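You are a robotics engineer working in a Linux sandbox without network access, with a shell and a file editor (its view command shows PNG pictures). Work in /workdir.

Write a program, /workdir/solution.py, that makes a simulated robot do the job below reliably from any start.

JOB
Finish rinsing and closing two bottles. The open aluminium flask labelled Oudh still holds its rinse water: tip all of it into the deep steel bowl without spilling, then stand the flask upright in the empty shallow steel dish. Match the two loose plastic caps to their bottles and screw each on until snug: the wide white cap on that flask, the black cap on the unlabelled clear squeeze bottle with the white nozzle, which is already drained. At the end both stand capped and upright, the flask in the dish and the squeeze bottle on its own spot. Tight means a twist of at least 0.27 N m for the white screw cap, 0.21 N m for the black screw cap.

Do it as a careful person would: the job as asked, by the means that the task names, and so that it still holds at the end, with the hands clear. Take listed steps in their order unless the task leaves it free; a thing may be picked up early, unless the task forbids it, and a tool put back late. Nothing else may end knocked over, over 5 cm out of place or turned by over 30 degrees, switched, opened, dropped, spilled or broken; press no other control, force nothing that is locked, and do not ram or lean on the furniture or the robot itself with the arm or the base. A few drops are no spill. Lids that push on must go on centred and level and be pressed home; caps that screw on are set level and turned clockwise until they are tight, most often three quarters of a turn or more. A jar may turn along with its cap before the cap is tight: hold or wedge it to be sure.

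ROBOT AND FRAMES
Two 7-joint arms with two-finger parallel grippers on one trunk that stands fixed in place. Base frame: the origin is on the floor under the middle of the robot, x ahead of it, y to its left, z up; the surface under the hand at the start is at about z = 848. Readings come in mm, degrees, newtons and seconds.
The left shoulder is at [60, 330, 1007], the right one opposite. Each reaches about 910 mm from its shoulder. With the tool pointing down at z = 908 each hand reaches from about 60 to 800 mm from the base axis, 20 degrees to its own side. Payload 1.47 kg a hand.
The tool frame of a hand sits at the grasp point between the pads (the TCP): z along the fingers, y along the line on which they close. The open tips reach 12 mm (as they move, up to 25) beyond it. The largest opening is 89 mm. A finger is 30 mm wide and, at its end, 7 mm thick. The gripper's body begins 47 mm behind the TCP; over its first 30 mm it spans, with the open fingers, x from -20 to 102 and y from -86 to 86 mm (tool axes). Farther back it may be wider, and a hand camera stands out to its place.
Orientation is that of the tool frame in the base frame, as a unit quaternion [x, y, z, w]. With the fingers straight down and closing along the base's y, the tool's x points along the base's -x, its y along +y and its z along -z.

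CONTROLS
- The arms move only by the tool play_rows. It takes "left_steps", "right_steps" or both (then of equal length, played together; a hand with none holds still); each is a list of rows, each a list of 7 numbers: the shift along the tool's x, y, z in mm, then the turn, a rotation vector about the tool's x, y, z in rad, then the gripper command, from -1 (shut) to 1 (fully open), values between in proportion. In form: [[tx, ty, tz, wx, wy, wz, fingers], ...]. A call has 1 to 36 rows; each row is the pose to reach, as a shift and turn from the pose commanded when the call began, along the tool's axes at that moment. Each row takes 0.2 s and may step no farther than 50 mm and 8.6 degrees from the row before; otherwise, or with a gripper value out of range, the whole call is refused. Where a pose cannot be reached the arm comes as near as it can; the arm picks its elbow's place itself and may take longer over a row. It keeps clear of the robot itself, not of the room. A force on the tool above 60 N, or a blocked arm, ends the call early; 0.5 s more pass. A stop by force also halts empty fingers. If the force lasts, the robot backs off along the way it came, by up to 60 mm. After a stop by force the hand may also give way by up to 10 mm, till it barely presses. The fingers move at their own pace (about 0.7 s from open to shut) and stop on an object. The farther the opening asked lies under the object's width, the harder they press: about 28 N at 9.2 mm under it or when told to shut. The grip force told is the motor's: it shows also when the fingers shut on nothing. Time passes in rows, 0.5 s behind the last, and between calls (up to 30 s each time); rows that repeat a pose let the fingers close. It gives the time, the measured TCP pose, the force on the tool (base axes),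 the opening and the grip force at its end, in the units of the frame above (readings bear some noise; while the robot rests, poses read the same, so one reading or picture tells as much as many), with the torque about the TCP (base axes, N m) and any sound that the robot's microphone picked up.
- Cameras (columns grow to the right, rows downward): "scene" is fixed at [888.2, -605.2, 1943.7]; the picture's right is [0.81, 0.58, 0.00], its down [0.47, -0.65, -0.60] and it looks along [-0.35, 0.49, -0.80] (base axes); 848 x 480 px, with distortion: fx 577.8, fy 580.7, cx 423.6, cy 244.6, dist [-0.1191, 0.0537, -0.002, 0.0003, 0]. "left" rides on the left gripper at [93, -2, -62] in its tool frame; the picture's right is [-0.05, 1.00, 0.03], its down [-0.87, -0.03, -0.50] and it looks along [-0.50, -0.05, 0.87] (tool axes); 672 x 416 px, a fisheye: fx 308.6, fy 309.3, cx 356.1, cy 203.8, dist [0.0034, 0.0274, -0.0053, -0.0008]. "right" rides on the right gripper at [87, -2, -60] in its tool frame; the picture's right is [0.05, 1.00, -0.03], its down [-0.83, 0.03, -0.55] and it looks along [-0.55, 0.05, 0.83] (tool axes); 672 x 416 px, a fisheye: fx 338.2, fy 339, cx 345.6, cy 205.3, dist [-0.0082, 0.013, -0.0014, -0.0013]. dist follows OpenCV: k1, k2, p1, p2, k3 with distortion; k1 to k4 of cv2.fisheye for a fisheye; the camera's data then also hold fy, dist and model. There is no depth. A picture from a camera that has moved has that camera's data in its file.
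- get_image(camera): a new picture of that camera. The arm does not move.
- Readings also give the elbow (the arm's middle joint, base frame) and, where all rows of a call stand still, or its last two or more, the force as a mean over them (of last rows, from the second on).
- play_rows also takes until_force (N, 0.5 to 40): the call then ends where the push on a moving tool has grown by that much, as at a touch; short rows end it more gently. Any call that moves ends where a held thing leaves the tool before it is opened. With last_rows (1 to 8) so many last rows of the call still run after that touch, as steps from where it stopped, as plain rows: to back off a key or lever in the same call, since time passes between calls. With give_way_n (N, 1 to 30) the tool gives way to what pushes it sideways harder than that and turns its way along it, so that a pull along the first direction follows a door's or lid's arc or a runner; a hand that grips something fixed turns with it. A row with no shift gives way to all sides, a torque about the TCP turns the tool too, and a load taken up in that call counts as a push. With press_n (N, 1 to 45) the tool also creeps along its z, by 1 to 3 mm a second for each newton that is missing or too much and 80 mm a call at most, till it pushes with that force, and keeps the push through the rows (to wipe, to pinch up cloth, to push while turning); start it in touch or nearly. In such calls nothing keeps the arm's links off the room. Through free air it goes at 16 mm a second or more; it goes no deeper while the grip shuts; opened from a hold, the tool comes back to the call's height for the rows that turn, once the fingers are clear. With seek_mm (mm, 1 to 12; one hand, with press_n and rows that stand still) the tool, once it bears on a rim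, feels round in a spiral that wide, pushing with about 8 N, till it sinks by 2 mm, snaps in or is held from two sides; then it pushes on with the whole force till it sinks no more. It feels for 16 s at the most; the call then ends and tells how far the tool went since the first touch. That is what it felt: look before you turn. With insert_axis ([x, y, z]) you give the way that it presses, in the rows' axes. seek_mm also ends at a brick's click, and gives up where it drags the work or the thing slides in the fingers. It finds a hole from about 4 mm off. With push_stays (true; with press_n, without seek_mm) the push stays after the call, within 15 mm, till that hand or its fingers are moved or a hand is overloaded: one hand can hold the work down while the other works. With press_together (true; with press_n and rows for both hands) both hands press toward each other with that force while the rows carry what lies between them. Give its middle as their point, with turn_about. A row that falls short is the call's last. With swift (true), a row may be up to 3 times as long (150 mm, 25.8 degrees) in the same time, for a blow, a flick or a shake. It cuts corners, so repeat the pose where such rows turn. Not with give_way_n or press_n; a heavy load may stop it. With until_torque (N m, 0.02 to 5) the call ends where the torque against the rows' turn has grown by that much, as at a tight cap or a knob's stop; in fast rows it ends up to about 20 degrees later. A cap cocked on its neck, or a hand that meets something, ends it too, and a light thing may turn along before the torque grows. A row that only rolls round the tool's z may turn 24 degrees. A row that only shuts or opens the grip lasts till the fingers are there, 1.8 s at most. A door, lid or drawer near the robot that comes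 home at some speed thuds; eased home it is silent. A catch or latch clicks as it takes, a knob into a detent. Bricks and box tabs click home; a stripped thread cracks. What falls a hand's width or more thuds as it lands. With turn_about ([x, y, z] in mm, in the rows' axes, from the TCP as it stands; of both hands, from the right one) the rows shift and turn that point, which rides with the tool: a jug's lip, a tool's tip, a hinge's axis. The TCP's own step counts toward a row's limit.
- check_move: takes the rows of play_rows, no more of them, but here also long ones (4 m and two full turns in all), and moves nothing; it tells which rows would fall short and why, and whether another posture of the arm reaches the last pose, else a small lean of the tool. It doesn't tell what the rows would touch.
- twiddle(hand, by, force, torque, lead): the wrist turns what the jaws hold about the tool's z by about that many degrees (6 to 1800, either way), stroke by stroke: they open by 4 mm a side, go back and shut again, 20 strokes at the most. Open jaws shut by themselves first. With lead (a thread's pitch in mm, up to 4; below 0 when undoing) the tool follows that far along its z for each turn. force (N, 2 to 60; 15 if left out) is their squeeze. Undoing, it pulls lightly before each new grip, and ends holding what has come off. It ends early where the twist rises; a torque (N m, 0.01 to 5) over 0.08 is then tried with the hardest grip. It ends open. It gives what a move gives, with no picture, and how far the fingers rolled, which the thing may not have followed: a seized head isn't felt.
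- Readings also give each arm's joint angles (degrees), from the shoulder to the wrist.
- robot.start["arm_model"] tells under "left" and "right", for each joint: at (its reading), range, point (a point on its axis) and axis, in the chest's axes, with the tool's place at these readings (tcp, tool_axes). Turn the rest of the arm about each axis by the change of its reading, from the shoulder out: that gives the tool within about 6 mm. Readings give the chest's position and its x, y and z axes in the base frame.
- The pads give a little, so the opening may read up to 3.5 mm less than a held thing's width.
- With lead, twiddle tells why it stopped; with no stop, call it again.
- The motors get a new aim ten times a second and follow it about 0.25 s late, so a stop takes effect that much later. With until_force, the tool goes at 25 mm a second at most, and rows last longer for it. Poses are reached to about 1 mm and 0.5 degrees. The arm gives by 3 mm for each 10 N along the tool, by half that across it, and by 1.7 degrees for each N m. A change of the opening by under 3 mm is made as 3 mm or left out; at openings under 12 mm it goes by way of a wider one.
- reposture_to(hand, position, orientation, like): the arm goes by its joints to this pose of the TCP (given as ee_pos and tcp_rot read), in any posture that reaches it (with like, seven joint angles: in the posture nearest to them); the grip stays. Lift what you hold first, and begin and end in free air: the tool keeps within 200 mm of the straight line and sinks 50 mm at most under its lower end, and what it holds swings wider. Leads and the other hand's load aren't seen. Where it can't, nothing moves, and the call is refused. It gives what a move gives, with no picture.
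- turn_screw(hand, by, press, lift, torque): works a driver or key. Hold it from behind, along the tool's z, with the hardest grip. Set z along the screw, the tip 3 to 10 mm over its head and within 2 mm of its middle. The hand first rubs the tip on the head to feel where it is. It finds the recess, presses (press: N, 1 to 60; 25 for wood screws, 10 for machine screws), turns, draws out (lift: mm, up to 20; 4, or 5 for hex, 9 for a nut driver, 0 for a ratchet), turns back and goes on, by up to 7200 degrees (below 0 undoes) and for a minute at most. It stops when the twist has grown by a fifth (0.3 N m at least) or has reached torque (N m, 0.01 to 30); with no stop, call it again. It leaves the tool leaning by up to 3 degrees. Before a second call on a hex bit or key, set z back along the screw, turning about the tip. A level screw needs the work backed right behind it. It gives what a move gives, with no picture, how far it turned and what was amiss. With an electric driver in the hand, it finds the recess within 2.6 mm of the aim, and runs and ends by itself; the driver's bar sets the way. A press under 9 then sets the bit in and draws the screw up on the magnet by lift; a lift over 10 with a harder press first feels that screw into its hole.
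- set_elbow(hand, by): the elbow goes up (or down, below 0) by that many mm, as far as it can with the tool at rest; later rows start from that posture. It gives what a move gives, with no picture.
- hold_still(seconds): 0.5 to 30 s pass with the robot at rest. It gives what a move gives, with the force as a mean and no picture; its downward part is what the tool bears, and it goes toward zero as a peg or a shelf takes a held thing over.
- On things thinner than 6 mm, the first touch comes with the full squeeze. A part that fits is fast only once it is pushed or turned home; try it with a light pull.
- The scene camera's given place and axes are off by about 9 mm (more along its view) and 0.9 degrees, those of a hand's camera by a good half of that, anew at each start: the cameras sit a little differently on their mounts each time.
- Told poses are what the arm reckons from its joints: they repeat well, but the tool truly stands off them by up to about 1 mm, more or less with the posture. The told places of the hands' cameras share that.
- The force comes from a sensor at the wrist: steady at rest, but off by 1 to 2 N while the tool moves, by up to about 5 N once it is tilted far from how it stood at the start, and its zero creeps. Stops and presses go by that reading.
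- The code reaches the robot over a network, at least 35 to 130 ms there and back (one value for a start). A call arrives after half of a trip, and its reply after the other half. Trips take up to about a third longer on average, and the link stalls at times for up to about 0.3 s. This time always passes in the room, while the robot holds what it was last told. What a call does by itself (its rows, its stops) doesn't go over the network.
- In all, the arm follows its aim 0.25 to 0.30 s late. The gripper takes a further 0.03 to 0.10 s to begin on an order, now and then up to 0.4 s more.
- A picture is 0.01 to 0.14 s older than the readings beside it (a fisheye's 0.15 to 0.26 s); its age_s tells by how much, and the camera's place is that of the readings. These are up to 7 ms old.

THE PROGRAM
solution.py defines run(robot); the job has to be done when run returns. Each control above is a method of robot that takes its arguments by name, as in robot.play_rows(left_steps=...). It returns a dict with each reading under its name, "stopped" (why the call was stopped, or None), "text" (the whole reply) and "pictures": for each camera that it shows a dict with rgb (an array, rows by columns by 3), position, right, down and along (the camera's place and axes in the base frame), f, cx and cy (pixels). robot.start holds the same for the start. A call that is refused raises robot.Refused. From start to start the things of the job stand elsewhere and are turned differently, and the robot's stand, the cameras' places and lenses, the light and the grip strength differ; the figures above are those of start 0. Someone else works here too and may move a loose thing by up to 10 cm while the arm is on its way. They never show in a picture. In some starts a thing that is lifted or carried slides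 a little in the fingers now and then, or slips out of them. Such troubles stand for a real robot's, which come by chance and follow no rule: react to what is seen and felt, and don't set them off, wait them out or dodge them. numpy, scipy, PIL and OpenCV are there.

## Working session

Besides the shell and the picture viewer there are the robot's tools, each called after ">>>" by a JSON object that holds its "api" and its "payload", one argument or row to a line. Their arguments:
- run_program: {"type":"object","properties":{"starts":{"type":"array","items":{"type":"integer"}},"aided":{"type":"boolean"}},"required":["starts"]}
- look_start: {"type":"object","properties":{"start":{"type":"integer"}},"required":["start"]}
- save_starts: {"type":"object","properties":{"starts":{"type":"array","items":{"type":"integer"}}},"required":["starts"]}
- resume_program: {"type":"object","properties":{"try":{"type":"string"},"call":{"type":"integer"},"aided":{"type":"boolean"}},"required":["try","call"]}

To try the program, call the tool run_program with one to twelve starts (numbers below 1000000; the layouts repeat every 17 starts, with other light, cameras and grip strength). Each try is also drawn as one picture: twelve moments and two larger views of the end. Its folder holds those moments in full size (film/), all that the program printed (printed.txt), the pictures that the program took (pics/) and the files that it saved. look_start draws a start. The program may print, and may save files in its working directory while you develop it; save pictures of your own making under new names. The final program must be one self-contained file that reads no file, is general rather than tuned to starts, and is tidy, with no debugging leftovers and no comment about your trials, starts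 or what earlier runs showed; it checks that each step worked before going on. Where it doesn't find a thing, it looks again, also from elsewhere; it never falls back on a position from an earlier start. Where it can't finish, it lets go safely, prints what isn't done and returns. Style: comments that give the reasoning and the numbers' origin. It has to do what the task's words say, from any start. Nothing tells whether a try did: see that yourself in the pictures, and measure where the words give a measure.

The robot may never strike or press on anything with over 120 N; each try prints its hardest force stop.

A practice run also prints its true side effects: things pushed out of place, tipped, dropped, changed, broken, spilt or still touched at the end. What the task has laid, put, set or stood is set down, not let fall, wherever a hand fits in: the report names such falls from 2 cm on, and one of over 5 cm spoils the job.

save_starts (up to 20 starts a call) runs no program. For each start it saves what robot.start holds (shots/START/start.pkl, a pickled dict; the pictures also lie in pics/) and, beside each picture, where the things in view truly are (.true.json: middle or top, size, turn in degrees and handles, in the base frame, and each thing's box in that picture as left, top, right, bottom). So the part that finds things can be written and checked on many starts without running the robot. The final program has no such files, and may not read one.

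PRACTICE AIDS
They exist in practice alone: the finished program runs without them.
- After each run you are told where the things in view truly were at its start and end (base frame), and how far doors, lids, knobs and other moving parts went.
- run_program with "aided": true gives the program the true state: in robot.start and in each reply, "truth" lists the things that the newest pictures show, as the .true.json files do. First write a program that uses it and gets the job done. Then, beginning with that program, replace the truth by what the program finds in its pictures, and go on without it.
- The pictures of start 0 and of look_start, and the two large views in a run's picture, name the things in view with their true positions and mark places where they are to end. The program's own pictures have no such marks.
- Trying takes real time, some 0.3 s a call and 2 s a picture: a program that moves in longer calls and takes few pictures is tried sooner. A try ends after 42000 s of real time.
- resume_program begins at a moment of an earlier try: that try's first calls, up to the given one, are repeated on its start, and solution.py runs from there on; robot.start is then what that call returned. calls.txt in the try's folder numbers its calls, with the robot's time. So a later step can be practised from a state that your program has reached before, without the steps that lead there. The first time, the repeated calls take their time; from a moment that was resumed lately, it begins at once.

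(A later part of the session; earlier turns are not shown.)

```bash
cd /workdir && cat src/p1_head.py src/p5_arm.py src/p6_plan.py
```

```text
"""Empty the flask into the bowl, stand it in the dish, and screw the caps onto flask and squeeze bottle.

The hands' cameras survey the table, calibrate themselves on the patterned cloth that covers the block on it, and
find each thing by its round edges. A model of both arms picks hands, grips and ways that have room. Each bottle is
held by one hand while the other screws; where both cannot reach it, it is closed at a free spot and carried back.
Every step is checked by sight or touch. After any trouble the hands are cleared and the table is surveyed anew.

Lengths are in mm and angles in degrees, in the base frame unless said otherwise.
"""

import contextlib
import itertools
import math
from dataclasses import dataclass, replace

import cv2
import numpy as np
from scipy import ndimage, optimize
from scipy.spatial.distance import cdist
from scipy.spatial.transform import Rotation

HANDS = ("left", "right")
OTHER = {"left": "right", "right": "left"}
SIDE = {"left": 1, "right": -1}
UP = np.array([0.0, 0.0, 1.0])
OPEN = 89


def turn(axis, degrees):
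    """Matrices of turns about 'x', 'y' or 'z'."""
    i, j = {"x": (1, 2), "y": (2, 0), "z": (0, 1)}[axis]
    matrix = np.zeros(np.shape(degrees) + (3, 3)) + np.eye(3)
    matrix[..., i, i] = matrix[..., j, j] = np.cos(np.radians(degrees))
    matrix[..., j, i] = np.sin(np.radians(degrees))
    matrix[..., i, j] = -matrix[..., j, i]
    return matrix


# A pose is seven numbers. After the TCP's place come the azimuth toward which the tool leans and its pitch from
# straight down (the camera is on the upper, far side), then a tilt of hand and load toward (azimuth - swing).
# Straight lines between poses without tilt keep a load upright.
AZIMUTH, PITCH, TILT, SWING = range(3, 7)


def pose_at(place, azimuth, pitch, tilt=0, swing=0):
    return np.array([*place, azimuth, pitch, tilt, swing], float)


def shifted(pose, shift):
    return pose + np.r_[shift, 0, 0, 0, 0]


def turned(pose, change):
    return pose + change * np.eye(7)[AZIMUTH]


def load_axes(pose):
    """Axes of a thing that was gripped upright: x away from the hand, z along the thing."""
    return turn("z", pose[..., AZIMUTH] - pose[..., SWING]) @ turn("y", pose[..., TILT]) @ turn("z", pose[..., SWING])


def tool_axes(pose):
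    return load_axes(pose) @ turn("y", -pose[..., PITCH]) * (1, -1, -1)


def heading(azimuth):
    return turn("z", azimuth)[..., 0]


def bearing(vector):
    return math.degrees(math.atan2(vector[1], vector[0]))


def apart(a, b):
    """Level distance."""
    return np.linalg.norm(a[..., :2] - b[..., :2], axis=-1)


def blur(image, sigma):
    return cv2.GaussianBlur(image.astype(np.float32), (0, 0), sigma)


def morph(mask, operation, size):
    return cv2.morphologyEx(mask.astype(np.uint8), operation, np.ones((size, size), np.uint8)) > 0


def fingertip(gap):
    """How far the fingers end beyond the TCP: they swing on parallel links."""
    return np.interp(gap, [25, 45, 65, 89], [25, 23, 19.5, 12])


def hand_balls(gap):
    """Balls (x, y, z, radius; tool axes) that fill out a hand, its camera and its wrist; the pads' come first."""
    face, tip = gap / 2, fingertip(gap)
    pads = [(x, face + 4, tip - z, 7.5) for x in (-8, 8) for z in (7, 22, 37)]
    links = [(0, face + 14, tip - 48, 14), (0, min(face + 36, 72), tip - 68, 16), (0, min(face + 30, 68), -72, 17)]
    body = [(0, 12, -68, 22), (0, 36, -68, 22), (0, 22, -100, 35), (0, 18, -135, 39), (-36, 10, -90, 18), (-36, 10, -110, 18)]
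    paired = [(x, side * y, z, r) for x, y, z, r in pads + links + body for side in (-1, 1)]
    camera = [(93, 0, -77, 24), (72, 0, -100, 14), (52, 0, -116, 14)]
    return np.array(paired + camera + [(0, 0, -z, 45) for z in (170, 215, 260)], float)


PAD_BALLS = 12


class Arm:
    """Kinematics of one arm from the model that the robot tells; it works on many postures (radians) at once."""

    def __init__(self, start, hand):
        model = start["arm_model"][hand]
        origin, chest = np.array(start["chest position"]), np.array(start["chest axes"])
        self.side = SIDE[hand]
        self.zero = np.radians(model["at"])
        self.limits = np.radians(model["range"]).T
        self.points = np.array(model["point"]) @ chest + origin
        self.hinges = np.array(model["axis"]) @ chest
        self.hinges /= np.linalg.norm(self.hinges, axis=1, keepdims=True)
        self.skew = np.array([np.cross(np.eye(3), hinge) for hinge in self.hinges])
        self.tcp = np.array(model["tcp"]) @ chest + origin
        self.axes = Rotation.from_matrix((np.array(model["tool_axes"]) @ chest).T).as_matrix()
        self.shoulder = self.points[1]
        self.length = sum(np.linalg.norm(self.points[3] - self.points[j]) for j in (1, 5))

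    def forward(self, joints):
        """TCP, tool axes, and a point and the direction of each joint's axis."""
        rotation, shift = np.tile(np.eye(3), (len(joints), 1, 1)), np.zeros((len(joints), 3))
        points, hinges = [], []
        for j, change in enumerate((joints - self.zero).T[..., None, None]):
            points.append(rotation @ self.points[j] + shift)
            hinges.append(rotation @ self.hinges[j])
            skew = self.skew[j]
            rotation = rotation @ (np.eye(3) + np.sin(change) * skew + (1 - np.cos(change)) * (skew @ skew))
            shift = points[-1] - rotation @ self.points[j]
        return rotation @ self.tcp + shift, rotation @ self.axes, np.stack(points, 1), np.stack(hinges, 1)

    def solve(self, joints, poses, rounds, upright=0):
        """Postures for these poses by damped least squares, and which of them get there.

        With upright, the spare freedom is used to keep the elbow over the arm (third joint at zero).
        """
        wanted = tool_axes(poses)
        for count in range(rounds + 1):
            tcp, axes, points, hinges = self.forward(joints)
            rest = Rotation.from_matrix(wanted @ axes.transpose(0, 2, 1)).as_rotvec()
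            # 300 mm, about the length of hand and wrist, weigh as much as one radian.
            error = np.hstack([(poses[:, :3] - tcp) / 300, rest, -upright * joints[:, 2:3]])
            if count == rounds:
                return joints, np.linalg.norm(error[:, :6], axis=1) < 1 / 300
            slopes = np.dstack([np.cross(hinges, tcp[:, None] - points) / 300, hinges, np.zeros((len(joints), 7))])
            slopes[:, 2, 6] = upright
            step = (slopes @ np.linalg.solve(slopes.transpose(0, 2, 1) @ slopes + 1e-3 * np.eye(7), error[..., None]))[..., 0]
            joints = np.clip(joints + step / np.maximum(1, np.abs(step).max(1, keepdims=True) / 0.5), *self.limits)

    def postures(self, poses):
        """All postures with the elbow up that reach these poses, and the number of the pose for each."""
        wrists = np.radians(list(itertools.product((-120, 0, 120), (-50, 70), (-110, 110))))
        numbers = np.repeat(np.arange(len(poses)), len(wrists))
        seeds = np.hstack([np.tile(np.radians([25, 10, 0, 110]), (len(numbers), 1)), np.tile(wrists, (len(poses), 1))])
        joints, reached = self.solve(seeds, poses[numbers], 22, upright=0.3)
        joints, numbers = joints[reached], numbers[reached]
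        distinct = np.unique(np.c_[numbers, np.rint(joints[:, 4:] / 0.8)], axis=0, return_index=True)[1]
        return joints[distinct], numbers[distinct]

    def balls(self, joints, tool_balls):
        """Middles and radii of the tool's balls and of the arm's, the shoulder's end last."""
        tcp, axes, points, hinges = self.forward(joints)
        elbow, wrist = points[:, 3], points[:, 5]
        back = hinges[:, 4] * np.sign(((elbow - wrist) * hinges[:, 4]).sum(1, keepdims=True))
        # The forearm bends round the wrist on one side, and the elbow's motor stands out on the same side.
        forearm = ((0, 0), (0, 55), (75, 72), (145, 35), (200, 0), (265, 0), (325, 0))
        arm = [wrist + along * back + aside * self.side * hinges[:, 5] for along, aside in forearm]
        arm += [elbow, elbow + 65 * self.side * hinges[:, 3], (elbow + self.shoulder) / 2]
        middles = np.hstack([tcp[:, None] + tool_balls[:, :3] @ axes.transpose(0, 2, 1), np.stack(arm, 1)])
        # The robot places its elbow itself, up to 10 degrees from where it is foreseen: hence 14 mm more.
        return middles, np.r_[tool_balls[:, 3], 14 + np.array([56, 48, 32, 48, 48, 52, 55, 58, 56, 60])]

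    def strain(self, joints):
        """Cost of being near a joint's end, the arm's full stretch or the wrist's singular posture, and of an elbow swung out."""
        margin = np.degrees(np.minimum(joints - self.limits[0], self.limits[1] - joints).min(1))
        slack = self.length - np.linalg.norm(self.forward(joints)[2][:, 5] - self.shoulder, axis=1)
        elbow, wrist = np.degrees(np.abs(joints[:, [2, 5]])).T
        return 2 * np.exp(-margin / 5) + 3 * np.exp(-slack / 8) + 2 * np.exp(-wrist / 9) + (elbow / 60) ** 2


@dataclass(frozen=True)
class Kind:
    """A thing's measures in mm, taken from its pictures and from the opening that the fingers read on it."""

    tiers: tuple  # radius and top of the upright cylinders that enclose it
    width: float = 0  # the opening on it
    middle: float = 0  # the height at which it is gripped
    balls: tuple = ()  # height and radius of the balls that stand for it when it is carried
    seat: float = 0  # of a bottle: the height of its cap's rim where the thread begins
    tight: float = 0  # of a cap: the twist asked, N m


KINDS = {
    "flask": Kind(((29, 90), (18, 131)), 55.7, 54, ((22, 30), (50, 29), (75, 29), (112, 18)), seat=114),
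    "bottle": Kind(((23, 76), (13, 108)), 43.9, 51, ((17, 24), (55, 24), (95, 14)), seat=84),
    "white cap": Kind(((17, 16),), 33.1, 7.8, ((10, 15),), tight=0.27),
    "black cap": Kind(((13, 26),), 26.1, 13, ((12, 14),), tight=0.21),
    "bowl": Kind(((58, 65),)),
    "dish": Kind(((50, 17),)),
}
CAP_OF = {"flask": "white cap", "bottle": "black cap"}
LIP_HEIGHT, LIP_RADIUS = 123, 13
DISH_FLOOR = 4
STROKE = 80
# The hand's pitches for a standing bottle, for a cap, and, a quarter turn back from the first, for what lies on its side.
SIDE_PITCHES, TOP_PITCHES, BACK_PITCHES = (58, 67, 76, 85), (0, 12, 24, 36), (-32, -23, -14, -5)


def opening_for(name):
    """Bottles are met with open fingers; round a cap 12 mm a side will do, which keeps the knuckles in."""
    return OPEN if name in CAP_OF else KINDS[name].width + 24


def offset_for(name, pitch):
    """From the TCP to the foot of a thing that is gripped as planned, in load axes. A hand that leans back has it lying."""
    kind, along = KINDS[name], turn("y", -pitch) @ -UP
    # The tool's z meets the thing's middle this far beyond the TCP: a bottle's at mid-pad, a cap's near the tips.
    depth = 7 if name in CAP_OF else 19
    # The fingertips' lower corners stay 3 mm over the ground; a cap is taken as low as that allows.
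    height = (depth - fingertip(kind.width)) * along[2] + 15 * abs(along[0]) + 3
    if name in CAP_OF:
        height = max(height, kind.width / 2) if pitch < 0 else kind.middle
    return depth * along - height * UP


def close_view(grip):
    """The pose near a grip from which the camera shows the thing and its surroundings, the hand still above them."""
    return shifted(grip, 125 * UP - 70 * heading(grip[AZIMUTH]) if grip[PITCH] - grip[TILT] > 40 else 70 * UP)


def between(first, last, count):
    return np.linspace(first, last, count + 1)[1:]


def outside(sideways, above):
    """Distance from an upright prism, given that from its wall and that from its top."""
    return np.hypot(np.maximum(sideways, 0), np.maximum(above, 0)) + np.minimum(np.maximum(sideways, above), 0)


class Terrain:
    """Distances from the block and from the things that are no part of the job."""

    def __init__(self, room, feet, fallen):
        self.room = room
        # At this height a hand may sink by 50 mm and roll its camera under, and still passes over the squeeze bottle.
        self.travel_z = room.cloth_z + 250
        step, xy = room.grid.step, room.grid.xy
        self.from_block = step * (ndimage.distance_transform_edt(~room.block) - ndimage.distance_transform_edt(room.block))
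        rises = room.rises.copy()
        for (name, foot), along in itertools.product(feet.items(), (-1, 0, 1)):
            rises[apart(xy, foot + along * KINDS[name].middle * fallen.get(name, UP)) < KINDS[name].tiers[0][0] + 18] = 0
        self.from_clutter = step * ndimage.distance_transform_edt(rises == 0)
        self.from_edge = step * ndimage.distance_transform_edt(np.pad(room.table | room.block, 1))[1:-1, 1:-1]
        self.voxel = 2 * step
        tops = ndimage.maximum_filter(np.where(rises > 0, room.ground + rises, 0), 2)[::2, ::2]
        filled = room.table_z + self.voxel * np.arange(60) < tops[..., None]
        filled[0, 0, 0] = True
        self.field = self.voxel * (ndimage.distance_transform_edt(~filled) - 0.5)

    def clutter(self, points):
        index = np.rint((points - np.r_[self.room.grid.low, self.room.table_z]) / self.voxel).astype(int)
        return self.field[tuple(np.moveaxis(np.clip(index, 0, np.array(self.field.shape) - 1), -1, 0))]

    def ground(self, points):
        """Distance from the table and the block, whose cloth hangs out 15 mm beyond the outline of its top."""
        z = points[..., 2]
        return np.minimum(z - self.room.table_z, outside(self.room.cell(self.from_block, points) - 15, z - self.room.cloth_z))


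@dataclass
class Way:
    """One way for a hand: where it ends, what it costs so far, and its legs as (name, poses, postures)."""

    hand: str
    pose: np.ndarray
    joints: np.ndarray
    cost: float = 0.0
    legs: tuple = ()
    offset: np.ndarray = None  # from the TCP to the foot of the gripped thing, in load axes

    def leg(self, name):
        return next(poses for key, poses, _ in self.legs if key == name)

    def postures(self, name):
        return next(joints for key, _, joints in self.legs if key == name)

    def foot(self):
        return self.pose[:3] + load_axes(self.pose) @ self.offset

    def carried(self, direction, pose):
        """What a direction of the thing at its grip has become when the hand is at this pose."""
        return np.round(tool_axes(pose) @ tool_axes(self.leg("grip")[0]).T @ direction, 6)

    def holding_at(self, foot, change=0):
        """The pose that has the gripped thing on this foot, the hand turned by that change of azimuth."""
        pose = turned(self.pose, change)
        return np.r_[foot - load_axes(pose) @ self.offset, pose[3:]]


def cheapest(ways, count):
    return sorted(ways, key=lambda way: way.cost)[:count]


@dataclass
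class Planner:
    """Lays out a hand's moves leg by leg, trying many ways at once and keeping those with most room."""

    arms: dict
    terrain: Terrain
    feet: dict
    bodies: dict  # for each hand, the balls that the other hand has to keep clear of
    fallen: dict  # for each thing that lies on its side, where its top points
< truncated lines 317-362 >
...        after, reached = arm.solve(before, pose, 4)
                middles, radii = arm.balls(after, hand_balls(gap))
                if load:
                    # However a fallen thing is turned, none of it is over 80 mm from its grip.
                    heights, sizes = np.array([(28, 80)] if load in self.fallen else KINDS[load].balls).T
                    local = np.array([options[i][0].offset for i in alive])[:, None] + heights[:, None] * UP
                    middles = np.hstack([middles, pose[:, None, :3] + local @ load_axes(pose).transpose(0, 2, 1)])
                    radii = np.r_[radii, sizes]
                # A joint that has to swing far from one pose to the next is passing a singularity.
                swing = np.degrees(np.abs(after - before).max(1))
                cost = self.crowding(hand, middles, radii, (load, *skip)) + arm.strain(after) + (swing / 42) ** 4
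                joints[alive, step + 1], worst[alive] = after, np.maximum(worst[alive], cost)
                alive = alive[reached & np.isfinite(cost) & (swing < 50)]
                if not len(alive):
                    break
            for i in alive:
                way, route, cost = options[i]
                longer.append(replace(way, pose=route[-1], joints=joints[i, -1], cost=way.cost + cost + worst[i],
                                      legs=way.legs + ((leg, route, joints[i, 1:]),)))
        return cheapest(longer, len(longer))

    def openings(self, hands, poses):
        """Ways that begin at any of these poses, in any posture."""
        return [Way(hand, poses[number], joints) for hand in hands for joints, number in zip(*self.arms[hand].postures(poses))]

    def grips(self, hands, name, pitches, azimuths=range(-180, 180, 12)):
        """Ways down to a thing, ending with the fingers round it."""
        poses = np.array([pose_at(self.feet[name] - turn("z", azimuth) @ offset_for(name, pitch), azimuth, pitch)
                          for azimuth in azimuths for pitch in pitches])
        # The posture is chosen at the grip, where it matters most, and followed back up from there.
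        ways = self.extend(self.openings(hands, poses), "grip", lambda way: [([way.pose], 0)], opening_for(name),
                           skip=self.stack(name))
        ways = [replace(way, offset=offset_for(name, way.pose[PITCH])) for way in ways]
        return [replace(way, pose=way.leg("grip")[0], joints=way.postures("grip")[0]) for way in self.leave(ways, name, "approach")]

    def stack(self, name):
        """A bottle, or a cap with whatever it sits on or in."""
        return [name] if name in CAP_OF else [other for other, foot in self.feet.items()
                                              if apart(foot, self.feet[name]) < KINDS[other].tiers[0][0]]

    def leave(self, ways, name, leg="leave"):
        """Take the open hand off a thing: to where its camera shows all of it, then to travel height."""
        def routes(way):
            close = close_view(way.pose)
            inward = heading(bearing(self.arms[way.hand].shoulder - close[:3]))
            # The arm reaches less far when it is high.
            for back in (0, 80, 160):
                high = shifted(close, back * inward + UP * max(self.terrain.travel_z - close[2], 0))
                yield np.vstack([between(way.pose, close, 4), between(close, high, 4)]), back / 1000

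        best = {}
        for way in self.extend(ways, leg, routes, opening_for(name), skip=self.stack(name)):
            best.setdefault(tuple(map(id, way.legs[:-1])), way)
        return list(best.values())

    def carry(self, ways, name, foot, clearance, count=30):
        """Lift a thing and take it upright to at least this far over a foot; lower and less turned is better."""
        width = KINDS[name].width

        def lifts(way):
            aloft = min(self.terrain.ground(way.foot()), 35)
            # A thing that has tilted in the fingers is set upright again, as far as the hand has room for that.
            for rise, tilt in itertools.product((35, 75, 120, 170, 230), {0, way.pose[TILT] / 2, way.pose[TILT]}):
                top = shifted(way.pose, (rise - aloft) * UP)
                top[TILT] = tilt
                yield between(way.pose, top, 2), rise / 400 + abs(tilt) / 5

        def crossings(way):
            for change in range(-120, 121, 15):
                poses = between(way.pose, way.holding_at(foot + clearance * UP, change), 8)
                # What height is still missing is gained in the first five eighths of the way.
                poses[:, 2] = way.pose[2] + max(poses[-1, 2] - way.pose[2], 0) * np.minimum(np.arange(1, 9) / 5, 1)
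                yield poses, ((change + self.bottle_turn) / 18) ** 2 if name == "bottle" else abs(change) / 500

        lifted = self.extend(cheapest(ways, count), "lift", lifts, width, skip=[name])
        return self.extend(lifted, "cross", crossings, width, load=name)

    def lower(self, ways, name, foot, skip=()):
        """Take a carried thing straight down onto a foot."""
        def routes(way):
            return [(between(way.pose, way.holding_at(foot), 3), 0)]
        return self.extend(ways, "lower", routes, KINDS[name].width, skip=[name, *skip])

    def place(self, ways, name, foot, count=30):
        """Carry a thing to a foot, set it down and leave it."""
        return self.leave(self.lower(self.carry(ways, name, foot, 45, count), name, foot), name)

    def pour(self, ways):
        """Carry the flask over the bowl and tip it about its lip; the ways end upright again."""
        rim = self.feet["bowl"] + KINDS["bowl"].tiers[0][1] * UP
        # The lip is held 15 mm off the bowl's middle, on the side that is farthest from the block.
        sides = rim + 15 * heading(np.arange(0, 360, 15))
        aim = sides[np.argmax(self.terrain.ground(rim + 4 * (sides - rim)))]
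        # The flask's shoulder slopes by 30 degrees, so the last water leaves at 120; 135 makes sure of it.
        tilts = np.arange(15, 136, 15.0)

        def routes(way):
            # Turning about the vertical while tipping lets the wrist stay clear of the block and of its own limits.
            for swing, drift, (height, rise) in itertools.product(range(-90, 91, 20), range(-90, 91, 30),
                                                                  ((28, 25), (50, 25), (70, 30))):
                # A steep hand has its camera near the flask's axis, in the stream's way if it tips sideways.
                if 20 < abs(swing) <= way.pose[PITCH] + 15:
                    poses = np.tile(way.pose, (len(tilts), 1))
                    poses[:, TILT], poses[:, SWING] = tilts, swing
                    poses[:, AZIMUTH] += drift * (tilts / tilts[-1]) ** 1.5
                    # The lip comes down as the body swings clear of the rim, and rises again for the camera's sake.
                    level = height + (153 - height) * np.cos(np.radians(tilts)).clip(0) ** 1.4 + rise * (tilts / 30 - 3.5).clip(0)
                    # The stream arcs forward, so the lip stays 8 mm short.
                    lip = aim + level[:, None] * UP - 8 * heading(poses[:, AZIMUTH] - swing)
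                    poses[:, :3] = lip - load_axes(poses) @ (way.offset + LIP_HEIGHT * UP + LIP_RADIUS * heading(-swing))
                    yield poses, (height - 28) / 50 + abs(drift) / 400

        over = one_each(self.carry(ways, "flask", aim, 28), 50)
        tipped = self.extend(over, "tip", routes, KINDS["flask"].width, load="flask")
        return one_each([replace(way, pose=way.leg("cross")[-1], joints=way.postures("cross")[-1]) for way in tipped], 12)

    def screw(self, ways, bottle):
        """Carry a cap onto its bottle, unless it sits there, and make one clockwise stroke with room to open."""
        cap, seat = CAP_OF[bottle], self.feet[bottle] + KINDS[bottle].seat * UP
        if bottle not in self.stack(cap):
            ways = self.lower(one_each(self.carry(ways, cap, seat, 45, 4), 60), cap, seat, skip=[bottle])
        return self.extend(ways, "stroke", lambda way: [(between(way.pose, turned(way.pose, -STROKE), 5), 0)],
                           KINDS[cap].width + 10, skip=[bottle, cap])

    def lookouts(self, hands, targets):
        """Poses at travel height from which the camera has a free view of these points."""
        middle = targets.mean(0)
        poses = np.array([pose_at(middle, azimuth, pitch) for azimuth in range(-180, 180, 20) for pitch in (35, 50, 62, 72)])
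        place, along = (tool_axes(poses) @ vector for vector in ((90, 0, -61), (-0.5, 0, 0.87)))
        distance = (middle[2] - self.terrain.travel_z - place[:, 2]) / along[:, 2]
        poses[:, :3] -= place + distance[:, None] * along

        def routes(way):
            camera = way.pose[:3] + tool_axes(way.pose) @ (90, 0, -61)
            sight = np.linspace(targets, camera, 25)[1:].reshape(-1, 3)
            others, radii = self.bodies[OTHER[way.hand]]
            hidden = (cdist(sight, others) < radii).any(1) | (self.terrain.ground(sight) < 0)
            return [([way.pose], 4 * hidden.reshape(24, -1).any(0).mean() + abs(way.pose[PITCH] - 55) / 60)]
        return self.extend(self.openings(hands, poses), "look", routes, OPEN)

    def free_spots(self, name, count):
        """Feet with much room round them, on the table or the block, near the middle of both arms' reach."""
        terrain, room = self.terrain, self.terrain.room
        # The block's top rounds off within 25 mm of its outline, and beside the block the hands need room.
        from_slope = np.maximum(-terrain.from_block - 8, terrain.from_block - 50)
        free = np.minimum.reduce([terrain.from_clutter, terrain.from_edge, from_slope]
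                                 + [apart(room.grid.xy, foot) - KINDS[other].tiers[0][0] for other, foot in self.feet.items()
                                    if other != name])
        cost = np.where(free > 60, 3 * np.exp(-free / 45) + apart(room.grid.xy, np.array([480, 0])) / 300, np.inf)
        spots = []
        while len(spots) < count and np.isfinite(cost.min()):
            spots.append(room.grid.at(room.ground)[np.unravel_index(cost.argmin(), cost.shape)])
            cost[apart(room.grid.xy, spots[-1]) < 70] = np.inf
        return spots

    def shift(self, name, foot):
        """Ways to pick a thing up and stand it on another foot. A cap that is far off is taken with the hand leaning."""
        return self.place(self.grips(HANDS, name, SIDE_PITCHES if name in CAP_OF else TOP_PITCHES), name, foot, 12)

    def righting(self, name, spot):
        """Ways to lift a fallen thing, give it a quarter turn about the line on which the jaws close, and set it on a spot.

        Where it lies too tight for the grip that this needs, it is laid on the spot as it is.
        """
        top, width = self.fallen[name], KINDS[name].width
        pitches = BACK_PITCHES if name in CAP_OF else (BACK_PITCHES[0], *TOP_PITCHES[1::2], SIDE_PITCHES[0])

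        def lifts(way):
            return [(between(way.pose, shifted(way.pose, rise * UP), 3), rise / 400) for rise in (80, 150, 230)]

        def crossings(way):
            for change, quarter in itertools.product(range(-180, 181, 36), (-90, 0, 90)):
                last = pose_at((*spot[:2], way.pose[2]), way.pose[AZIMUTH] + change, way.pose[PITCH] + quarter)
                if BACK_PITCHES[0] <= last[PITCH] <= max(SIDE_PITCHES if name in CAP_OF else pitches):
                    # Of a cap, either end may come up.
                    rise = way.carried(top, last)[2]
                    yield between(way.pose, last, 10), 7 * (1 - (rise if name in CAP_OF else abs(rise))) + abs(change) / 500

        # A cap that is as tall as it is wide can also be taken by its ends, should it have rolled against something.
        by_ends = abs(KINDS[name].tiers[-1][1] - width) < 2
        ways = self.grips(HANDS, name, pitches, bearing(top) + np.arange(0, 360, 90 if by_ends else 180))
        ways = self.extend(one_each(ways, 60), "lift", lifts, width, skip=[name])
        ways = self.extend(ways, "cross", crossings, width, load=name)
        ways = [replace(way, offset=offset_for(name, way.pose[PITCH])) for way in ways[:100]]
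        ways = self.leave(self.lower(ways, name, spot), name)
        # What is left on its side has to lie well for the next grip.
        again = [(heading(way.pose[AZIMUTH]), way.cost) for way in self.moved(name, spot).grips(HANDS, name, pitches[:1])]
        for way in ways:
            after = way.carried(top, way.pose)
            way.cost += 0 if after[2] else min([9] + [cost for toward, cost in again if toward @ after > 0.99])
        return cheapest(ways, 1)

    def closing_here(self, bottle):
        """Cost and ways for one hand to hold a bottle where it stands while the other fetches its cap and screws."""
        cap, pairs = CAP_OF[bottle], [(np.inf, None, None)]

        def screwing(planner, hand):
            return planner.screw(planner.grips([hand], cap, [0]), bottle)[:1]

        for hand in HANDS:
            if screwing(self.with_cap(bottle), OTHER[hand]):
                for hold in self.grips([hand], bottle, [84])[:5]:
                    for way in screwing(self.with_cap(bottle).beside(hand, hold.joints[None], KINDS[bottle].width), OTHER[hand]):
                        pairs.append((hold.cost + way.cost, hold, way))
        return min(pairs, key=lambda pair: pair[0])

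    def arrangement(self, bottle):
        """What has to be moved where, if anything, so that a bottle can be closed with room to spare."""
        def choices(planner, name, count):
            yield 0, planner, {}
            for foot in planner.free_spots(name, count):
                for way in planner.shift(name, foot)[:1]:
                    # Each extra carry is a risk of its own; a bottle also has to be carried back.
                    yield (way.cost + 1.5) * (2 if name == bottle else 1), planner.moved(name, foot), {name: foot}

        cap, least, best = CAP_OF[bottle], np.inf, {}
        for bottle_cost, planner, bottle_move in choices(self, bottle, 5):
            for cap_cost, both, cap_move in choices(planner, cap, 2 * (cap in self.feet)):
                # Closing itself costs about 1.5 even in the open, since the two hands work so close together.
                if bottle_cost + cap_cost + 1.5 >= least:
                    break
                cost = bottle_cost + cap_cost + both.closing_here(bottle)[0]
                if cost < least:
                    least, best = cost, {**bottle_move, **cap_move}
            if least < 4.5:
                break
        return best


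def one_each(ways, count):
    """The cheapest ways, but only one for each attitude of the hand and its wrist."""
    kept = {}
    for way in cheapest(ways, len(ways)):
        kept.setdefault((way.hand, round(way.pose[AZIMUTH] / 15), way.pose[PITCH], *np.rint(way.joints[4:] / 1.5)), way)
    return list(kept.values())[:count]
```

```bash
cd /workdir && cat dev/pre.py dev/st2.py dev/build.sh dev/dbg.py; ls runs | tail -8; grep -n -i refus runs/046_start109/printed.txt | head -3
```

```text
def preset(robot, run, view, poses, held={}, **state):
    """dev: a Job as it was at a view of an earlier run"""
    D = pickle.load(open(f"/workdir/runs/{run}/dump.pkl", "rb")); n = D["views"][view][6]
    job = Job(robot); rig = job.rig; rig.mounts = D["mounts"]
    R = Room.__new__(Room); R.__dict__ = pickle.load(open(f"/workdir/runs/{run}/room.pkl", "rb")) if __import__("os").path.exists(f"/workdir/runs/{run}/room.pkl") else dict(D["room"]); R.grid = Grid(4)
    first = next(v[6]["feet"] for v in D["views"] if v[6]["feet"])
    job.feet = dict(n["feet"]); job.terrain = Terrain(R, first, {}); job.surveys = 1; job.offsets = dict(n["offsets"])
    for h in HANDS: rig.adopt(h, pose_at((0, 0, 0), *poses.get(h, n["poses"][h][3:])))
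    for h, name in held.items(): rig.held[h] = name; rig.openings[h] = 0
    job.__dict__.update(state); return job

_run0 = _run
def _run(robot):
    global Job
    if robot.start["time"] < 500: job = preset(robot, "029_start108", 38, {"right": (0, 0), "left": (0, 0)}, emptied=True, dished=True, screwed={"flask": 280}, tight={"flask"})
    else:
        D = pickle.load(open("/workdir/runs/029_start109/dump.pkl", "rb")); v = next(i for i, v in enumerate(D["views"]) if v[6]["held"]["left"] == "black cap")
        spot = next(v[6]["feet"]["bottle"] for v in D["views"] if v[6]["feet"]); del D
        job = preset(robot, "029_start109", v, {"left": (0, 0)}, emptied=True, dished=True, screwed={"flask": 280}, tight={"flask"}, spot=spot)
        pass
    J = Job; Job = lambda robot: job
    _run0(robot)
#!/bin/bash
cd /workdir; cat src/p*.py > solution.py; [ "$1" = final ] || cat dev/dbg.py >> solution.py; python -c "import ast;ast.parse(open('/workdir/solution.py').read())"; wc -l solution.py


# ---- development only ----
import pickle, traceback, time as _time
np.set_printoptions(precision=1, suppress=True, linewidth=220)
_log = open("log.txt", "w"); _views = []; _stack = []
def L(*a): print(*a, file=_log, flush=True)
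_call = Rig.call
def _c(self, control, **k):
    try: r = _call(self, control, **k)
    except Trouble as e: L("   REFUSED", control, e); raise
    self.n = getattr(self, "n", 0) + 1
    h = k.get("hand") or k.get("camera") or ("left" if "left_steps" in k else "right" if "right_steps" in k else getattr(self, "lasthand", "left")); self.lasthand = h
    if control == "check_move": L("   ", self.n, "check", r["text"][:200]); return r
    if control == "get_image":
        for t in r.get("truth", []):
            if t["name"] in ("aluminium flask", "white screw cap", "black screw cap", "plain plastic bottle", "steel wash bowl", "steel drip dish"):
                key = (t["centre"], t.get("tilt"), t.get("yaw")); seen = self.__dict__.setdefault("seen", {}).setdefault(t["name"], [])
                if not any(np.abs(np.subtract(k[0], key[0])).max() < 1.5 and abs(k[1] - key[1]) < 2 for k in seen): seen.append(key); L("        TRUE", t["name"], t["centre"], "foot", t.get("foot_top_z"), "yaw", t.get("yaw"), "tilt", t.get("tilt"))
        self.truth = r.get("truth"); return r
    if h in HANDS and "left_ee_pos" in r:
        R = Rotation.from_quat(r[h + "_tcp_rot"]).as_matrix()
        extra = {a: b for a, b in r.items() if not a.startswith(("left", "right", "chest", "text", "time", "stopped", "pictures", "truth"))}
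        L("   ", self.n, "t%.0f" % r["time"], control[:6], h[0], np.array(r[h + "_ee_pos"]), "yaw %.1f" % (bearing(R[:, 1]) + 90), "F", r[h + "_wrist_force"], "T", r[h + "_ft_torque"], "g", r[h + "_finger_gap"], "%.0fN" % r[h + "_gripper_force"], "q", np.round(r[h + "_joint angles"]).astype(int).tolist(),
          {a: b for a, b in k.items() if not a.endswith("steps") and a not in ("position", "orientation", "like", "hand", "seconds")} or "", (r["stopped"] or "")[:110], extra or "")
    return r
Rig.call = _c
_vi = View.__init__
def _v(self, picture, hand, tool, mount, screens):
    _vi(self, picture, hand, tool, mount, screens)
    p = dict(picture); p["rgb"] = cv2.imencode(".png", np.asarray(p["rgb"], np.uint8))[1]
    self.number = len(_views); _views.append((p, hand, tool, mount, screens, getattr(_job[0].rig, "truth", None), dict(held=dict(_job[0].rig.held), where=list(_stack), feet=dict(_job[0].feet), fallen=dict(_job[0].fallen), capped=set(_job[0].screwed), poses=dict(_job[0].rig.poses), offsets=dict(getattr(_job[0], "offsets", getattr(_job[0], "loads", {})))))); L("      view", self.number, hand)
View.__init__ = _v
def _wrap(cls, name):
    f = getattr(cls, name)
    def g(self, *a, **k):
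        def s(x):
            if isinstance(x, Way): return f"Way({x.hand} {x.cost:.1f} " + " | ".join(f"{n} {np.round(p[-1]).astype(int).tolist()} q{np.round(np.degrees(j[-1])).astype(int).tolist()}" for n, p, j in x.legs) + ")"
            if isinstance(x, (list, Room, dict)) and name == "find" or callable(x): return "."
            if isinstance(x, View): return f"view{x.number}"
            return str(x)
        L(name, *map(s, a)); _stack.append(name)
        try: r = f(self, *a, **k)
        finally: _stack.pop()
        if r is not None: L("  ->", name, s(r))
        return r
    setattr(cls, name, g)
for _n, _f in list(vars(Job).items()):
    if callable(_f) and not isinstance(_f, staticmethod) and _n not in ("__init__", "planner", "here", "guise", "home", "at_home", "twist", "park", "fallen"): _wrap(Job, _n)
_wrap(Planner, "arrangement")
_refine = refine
def refine(views, edges, foot, *a, **k):
    r = _refine(views, edges, foot, *a, **k)
    if len(views) < 4 or r[1] > 0.4: L("        refine", [n for n, e in EDGES.items() if e is edges], foot, "->", r[0], "%.2f" % r[1])
    return r
_sl = search_lying
def search_lying(*a, **k):
    r = _sl(*a, **k); L("        lying", r[0], "%.0f %.2f" % (bearing(r[1]), r[2])); return r
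_hol = is_upturned
def is_upturned(view, kind, foot):
    L("        hollow %.2f" % evidence([view], np.array(arc(kind.tiers[0][0] - 2, 2 * kind.middle, "all", BRIGHT, -1, 24)), foot[None], 0.9)[0]); return _hol(view, kind, foot)
_slide = slide_seen
def slide_seen(view, edges, foot, up):
    r = _slide(view, edges, foot, up); L("        slide", (r[0] - foot) @ view.tool[1], r[1], "%.2f" % r[2]); return r
_ti = Trouble.__init__
def _t(self, text): _ti(self, text); L("TROUBLE", text)
Trouble.__init__ = _t
_job = []; _ji = Job.__init__
def _j(self, robot): _job.append(self); _ji(self, robot)
Job.__init__ = _j
_ch = Job.clear_hands
def _c2(self):
    import sys
    if not isinstance(sys.exc_info()[1], Trouble): L(traceback.format_exc()); print("EXCEPTION", traceback.format_exc()[-300:])
    _ch(self)
Job.clear_hands = _c2
_run = run
def run(robot):
    t = _time.process_time()
    try: _run(robot)
    except Exception: e = traceback.format_exc(); L(e); print(e.strip().splitlines()[-1][-160:])
    finally:
        j = _job[0]; room = None
        if j.terrain: room = {k: v for k, v in j.terrain.room.__dict__.items() if k != "grid"}
        pickle.dump(dict(views=_views, mounts=j.rig.mounts, room=room, feet=j.feet, start={k: v for k, v in robot.start.items() if k != "pictures"}), open("dump.pkl", "wb"))
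        import resource; print("robot %.0f s, cpu %.0f s, %d MB" % (j.rig.state["time"], _time.process_time() - t, resource.getrusage(0).ru_maxrss // 1024))
039_start3
040_start108
041_start108
042_start108
043_start109
044_start109
045_start109
046_start109
2:Trouble: reposture_to was refused: it found no way there; nothing moved.
3:Trouble: reposture_to was refused: it found no way there; nothing moved.
4:Trouble: reposture_to was refused: it found no way there; nothing moved.
```

```bash
cd /workdir && grep -n -B6 -A6 REFUSED runs/046_start109/log.txt | cut -c1-260 | head -40; echo; grep -n -A32 "^turn_over" runs/039_start3/log.txt | grep -E "repost|turn_over" | cut -c1-240; sed -n 118,150p src/p6_plan.py
```

```text
422-  -> touch_down True
423-    284 t1219 play_r r [315.7   6.3 755. ] yaw -12.0 F [0.2, 0.2, -1.1] T [-0.02, 0.05, 0.02] g 49.9 0N q [51, 15, 2, 139, -1, 26, 66]   
424-    285 t1221 play_r r [315.8   6.4 755. ] yaw -12.0 F [0.3, 0.3, -1.1] T [-0.03, 0.06, 0.02] g 25.6 28N q [51, 15, 2, 139, -1, 26, 66]   
425-rise right
426-    286 t1227 play_r r [ 315.5    5.6 1097.2] yaw -12.0 F [0.2, 0.2, -0.9] T [-0.02, 0.05, 0.01] g 25.6 28N q [48, -11, 4, 107, 1, 84, 64]   
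427-TROUBLE reposture_to was refused: it found no way there; nothing moved
428:   REFUSED reposture_to reposture_to was refused: it found no way there; nothing moved
429-clear_hands
430-put_aside left
431-unload left
432-rise left
433-put_aside right
434-unload right
--
539-  -> touch_down True
540-    362 t1417 play_r r [315.1   6.  754.7] yaw -11.8 F [0.2, 0.2, -0.9] T [-0.03, 0.06, 0.01] g 49.6 0N q [51, 15, 2, 139, -1, 26, 65]   
541-    363 t1419 play_r r [314.8   6.1 754.8] yaw -12.1 F [0.1, 0.6, -0.7] T [-0.09, 0.03, 0.01] g 25.3 28N q [51, 15, 2, 139, -2, 26, 66]   
542-rise right
543-    364 t1425 play_r r [ 314.4    5.1 1096.4] yaw -12.1 F [0.2, 0.0, -0.6] T [0.0, 0.05, 0.01] g 25.3 28N q [48, -11, 4, 108, 1, 83, 64]   
544-TROUBLE reposture_to was refused: it found no way there; nothing moved
545:   REFUSED reposture_to reposture_to was refused: it found no way there; nothing moved
546-clear_hands
547-put_aside left
548-unload left
549-rise left
550-put_aside right
551-unload right
--
656-  -> touch_down True
657-    440 t1617 play_r r [316.1   6.2 754.6] yaw -11.9 F [0.2, -0.1, -0.7] T [0.02, 0.04, 0.02] g 50.6 0N q [51, 15, 2, 139, -1, 26, 65]   
658-    441 t1619 play_r r [316.    6.3 754.7] yaw -11.9 F [0.0, 0.0, -0.5] T [-0.01, 0.01, 0.01] g 25.3 28N q [51, 15, 2, 139, -1, 26, 65]   
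659-rise right
660-    442 t1625 play_r r [ 317.2    5.2 1096.9] yaw -11.9 F [0.2, -0.1, -0.7] T [0.01, 0.04, 0.02] g 25.0 28N q [48, -10, 4, 107, 1, 84, 64]   
661-TROUBLE reposture_to was refused: it found no way there; nothing moved
662:   REFUSED reposture_to reposture_to was refused: it found no way there; nothing moved
663-clear_hands
664-put_aside left
665-unload left
666-rise left
667-put_aside right

210:turn_over white cap
213-    103 t620 repost r [ 397.7   46.6 1101.1] yaw 132.0 F [-0.3, 0.3, -0.2] T [-0.04, -0.04, 0.01] g 88.8 q [38, 6, 10, 88, -1, 86, -83]   
230-    114 t643 repost r [ 449.9 -105.8 1100.9] yaw 89.9 F [0.1, 0.1, -0.3] T [0.03, 0.02, 0.02] g 33.1 q [-2, -7, -2, 136, 88, 93, -129]   
231-    115 t646 repost l [ 450.1  105.8 1100.4] yaw 269.8 F [-0.4, -0.2, -0.3] T [-0.04, -0.03, 0.07] g 88.8 q [-3, -7, -1, 136, 87, 93, -129]   
238-    122 t662 repost r [ 299.9 -400.3 1150. ] yaw -0.1 F [-1.0, 0.8, -0.2] T [-0.12, -0.13, 0.0] g 88.8 q [-16, -40, 0, 121, 0, 100, -16]   
239-    123 t665 repost l [ 428.3   96.1 1101. ] yaw 203.9 F [-0.6, -0.5, -0.3] T [0.07, -0.08, 0.01] g 33.6 q [31, -8, 1, 104, 0, 84, -124]   
273:turn_over black cap
276-    140 t706 repost l [ 422.   -37.8 1100.9] yaw 203.5 F [-0.2, -0.8, 0.1] T [0.12, -0.02, 0.02] g 88.8 q [44, 8, 2, 85, 0, 87, -111]   
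293-    151 t730 repost l [ 450.4  106.6 1100.9] yaw -89.9 F [-0.1, -0.4, -0.3] T [-0.05, -0.04, 0.03] g 25.5 q [-1, -7, -2, 136, 87, 93, -129]   
294-    152 t732 repost r [ 450.1 -106.2 1099.9] yaw 89.8 F [-0.3, 0.0, -0.1] T [0.01, 0.02, -0.04] g 88.8 q [-3, -7, -1, 136, 88, 93, -129]   
301-    159 t748 repost l [ 300.   400.4 1150.2] yaw 0.0 F [0.0, -0.4, 0.2] T [0.07, 0.01, 0.01] g 88.3 q [-16, -41, 0, 121, 0, 99, -16]   
302-    160 t751 repost r [ 464.6  -15.8 1100.8] yaw 168.0 F [-0.8, 0.6, 0.2] T [-0.08, -0.11, 0.0] g 25.5 q [30, 8, 9, 86, -1, 87, -129]   
        pose = turned(self.pose, change)
        return np.r_[foot - load_axes(pose) @ self.offset, pose[3:]]


def cheapest(ways, count):
    return sorted(ways, key=lambda way: way.cost)[:count]


@dataclass
class Planner:
    """Lays out a hand's moves leg by leg, trying many ways at once and keeping those with most room."""

    arms: dict
    terrain: Terrain
    feet: dict
    bodies: dict  # for each hand, the balls that the other hand has to keep clear of
    fallen: dict  # for each thing that lies on its side, where its top points
    bottle_turn: float = 0  # how far the squeeze bottle is turned from how it stood

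    def moved(self, name, foot):
        return replace(self, feet={**self.feet, name: foot})

    def with_cap(self, bottle):
        """The planner that knows a place for this bottle's cap: on its neck, unless it lies about."""
        cap = CAP_OF[bottle]
        return self if cap in self.feet else self.moved(cap, self.feet[bottle] + KINDS[bottle].seat * UP)

    def beside(self, hand, joints, gap):
        """The planner for the other hand while this one is in any of these postures."""
        middles, radii = self.arms[hand].balls(joints, hand_balls(gap))
        return replace(self, bodies={**self.bodies, hand: (middles.reshape(-1, 3), np.tile(radii, len(joints)))})

    def crowding(self, hand, middles, radii, skip):
```

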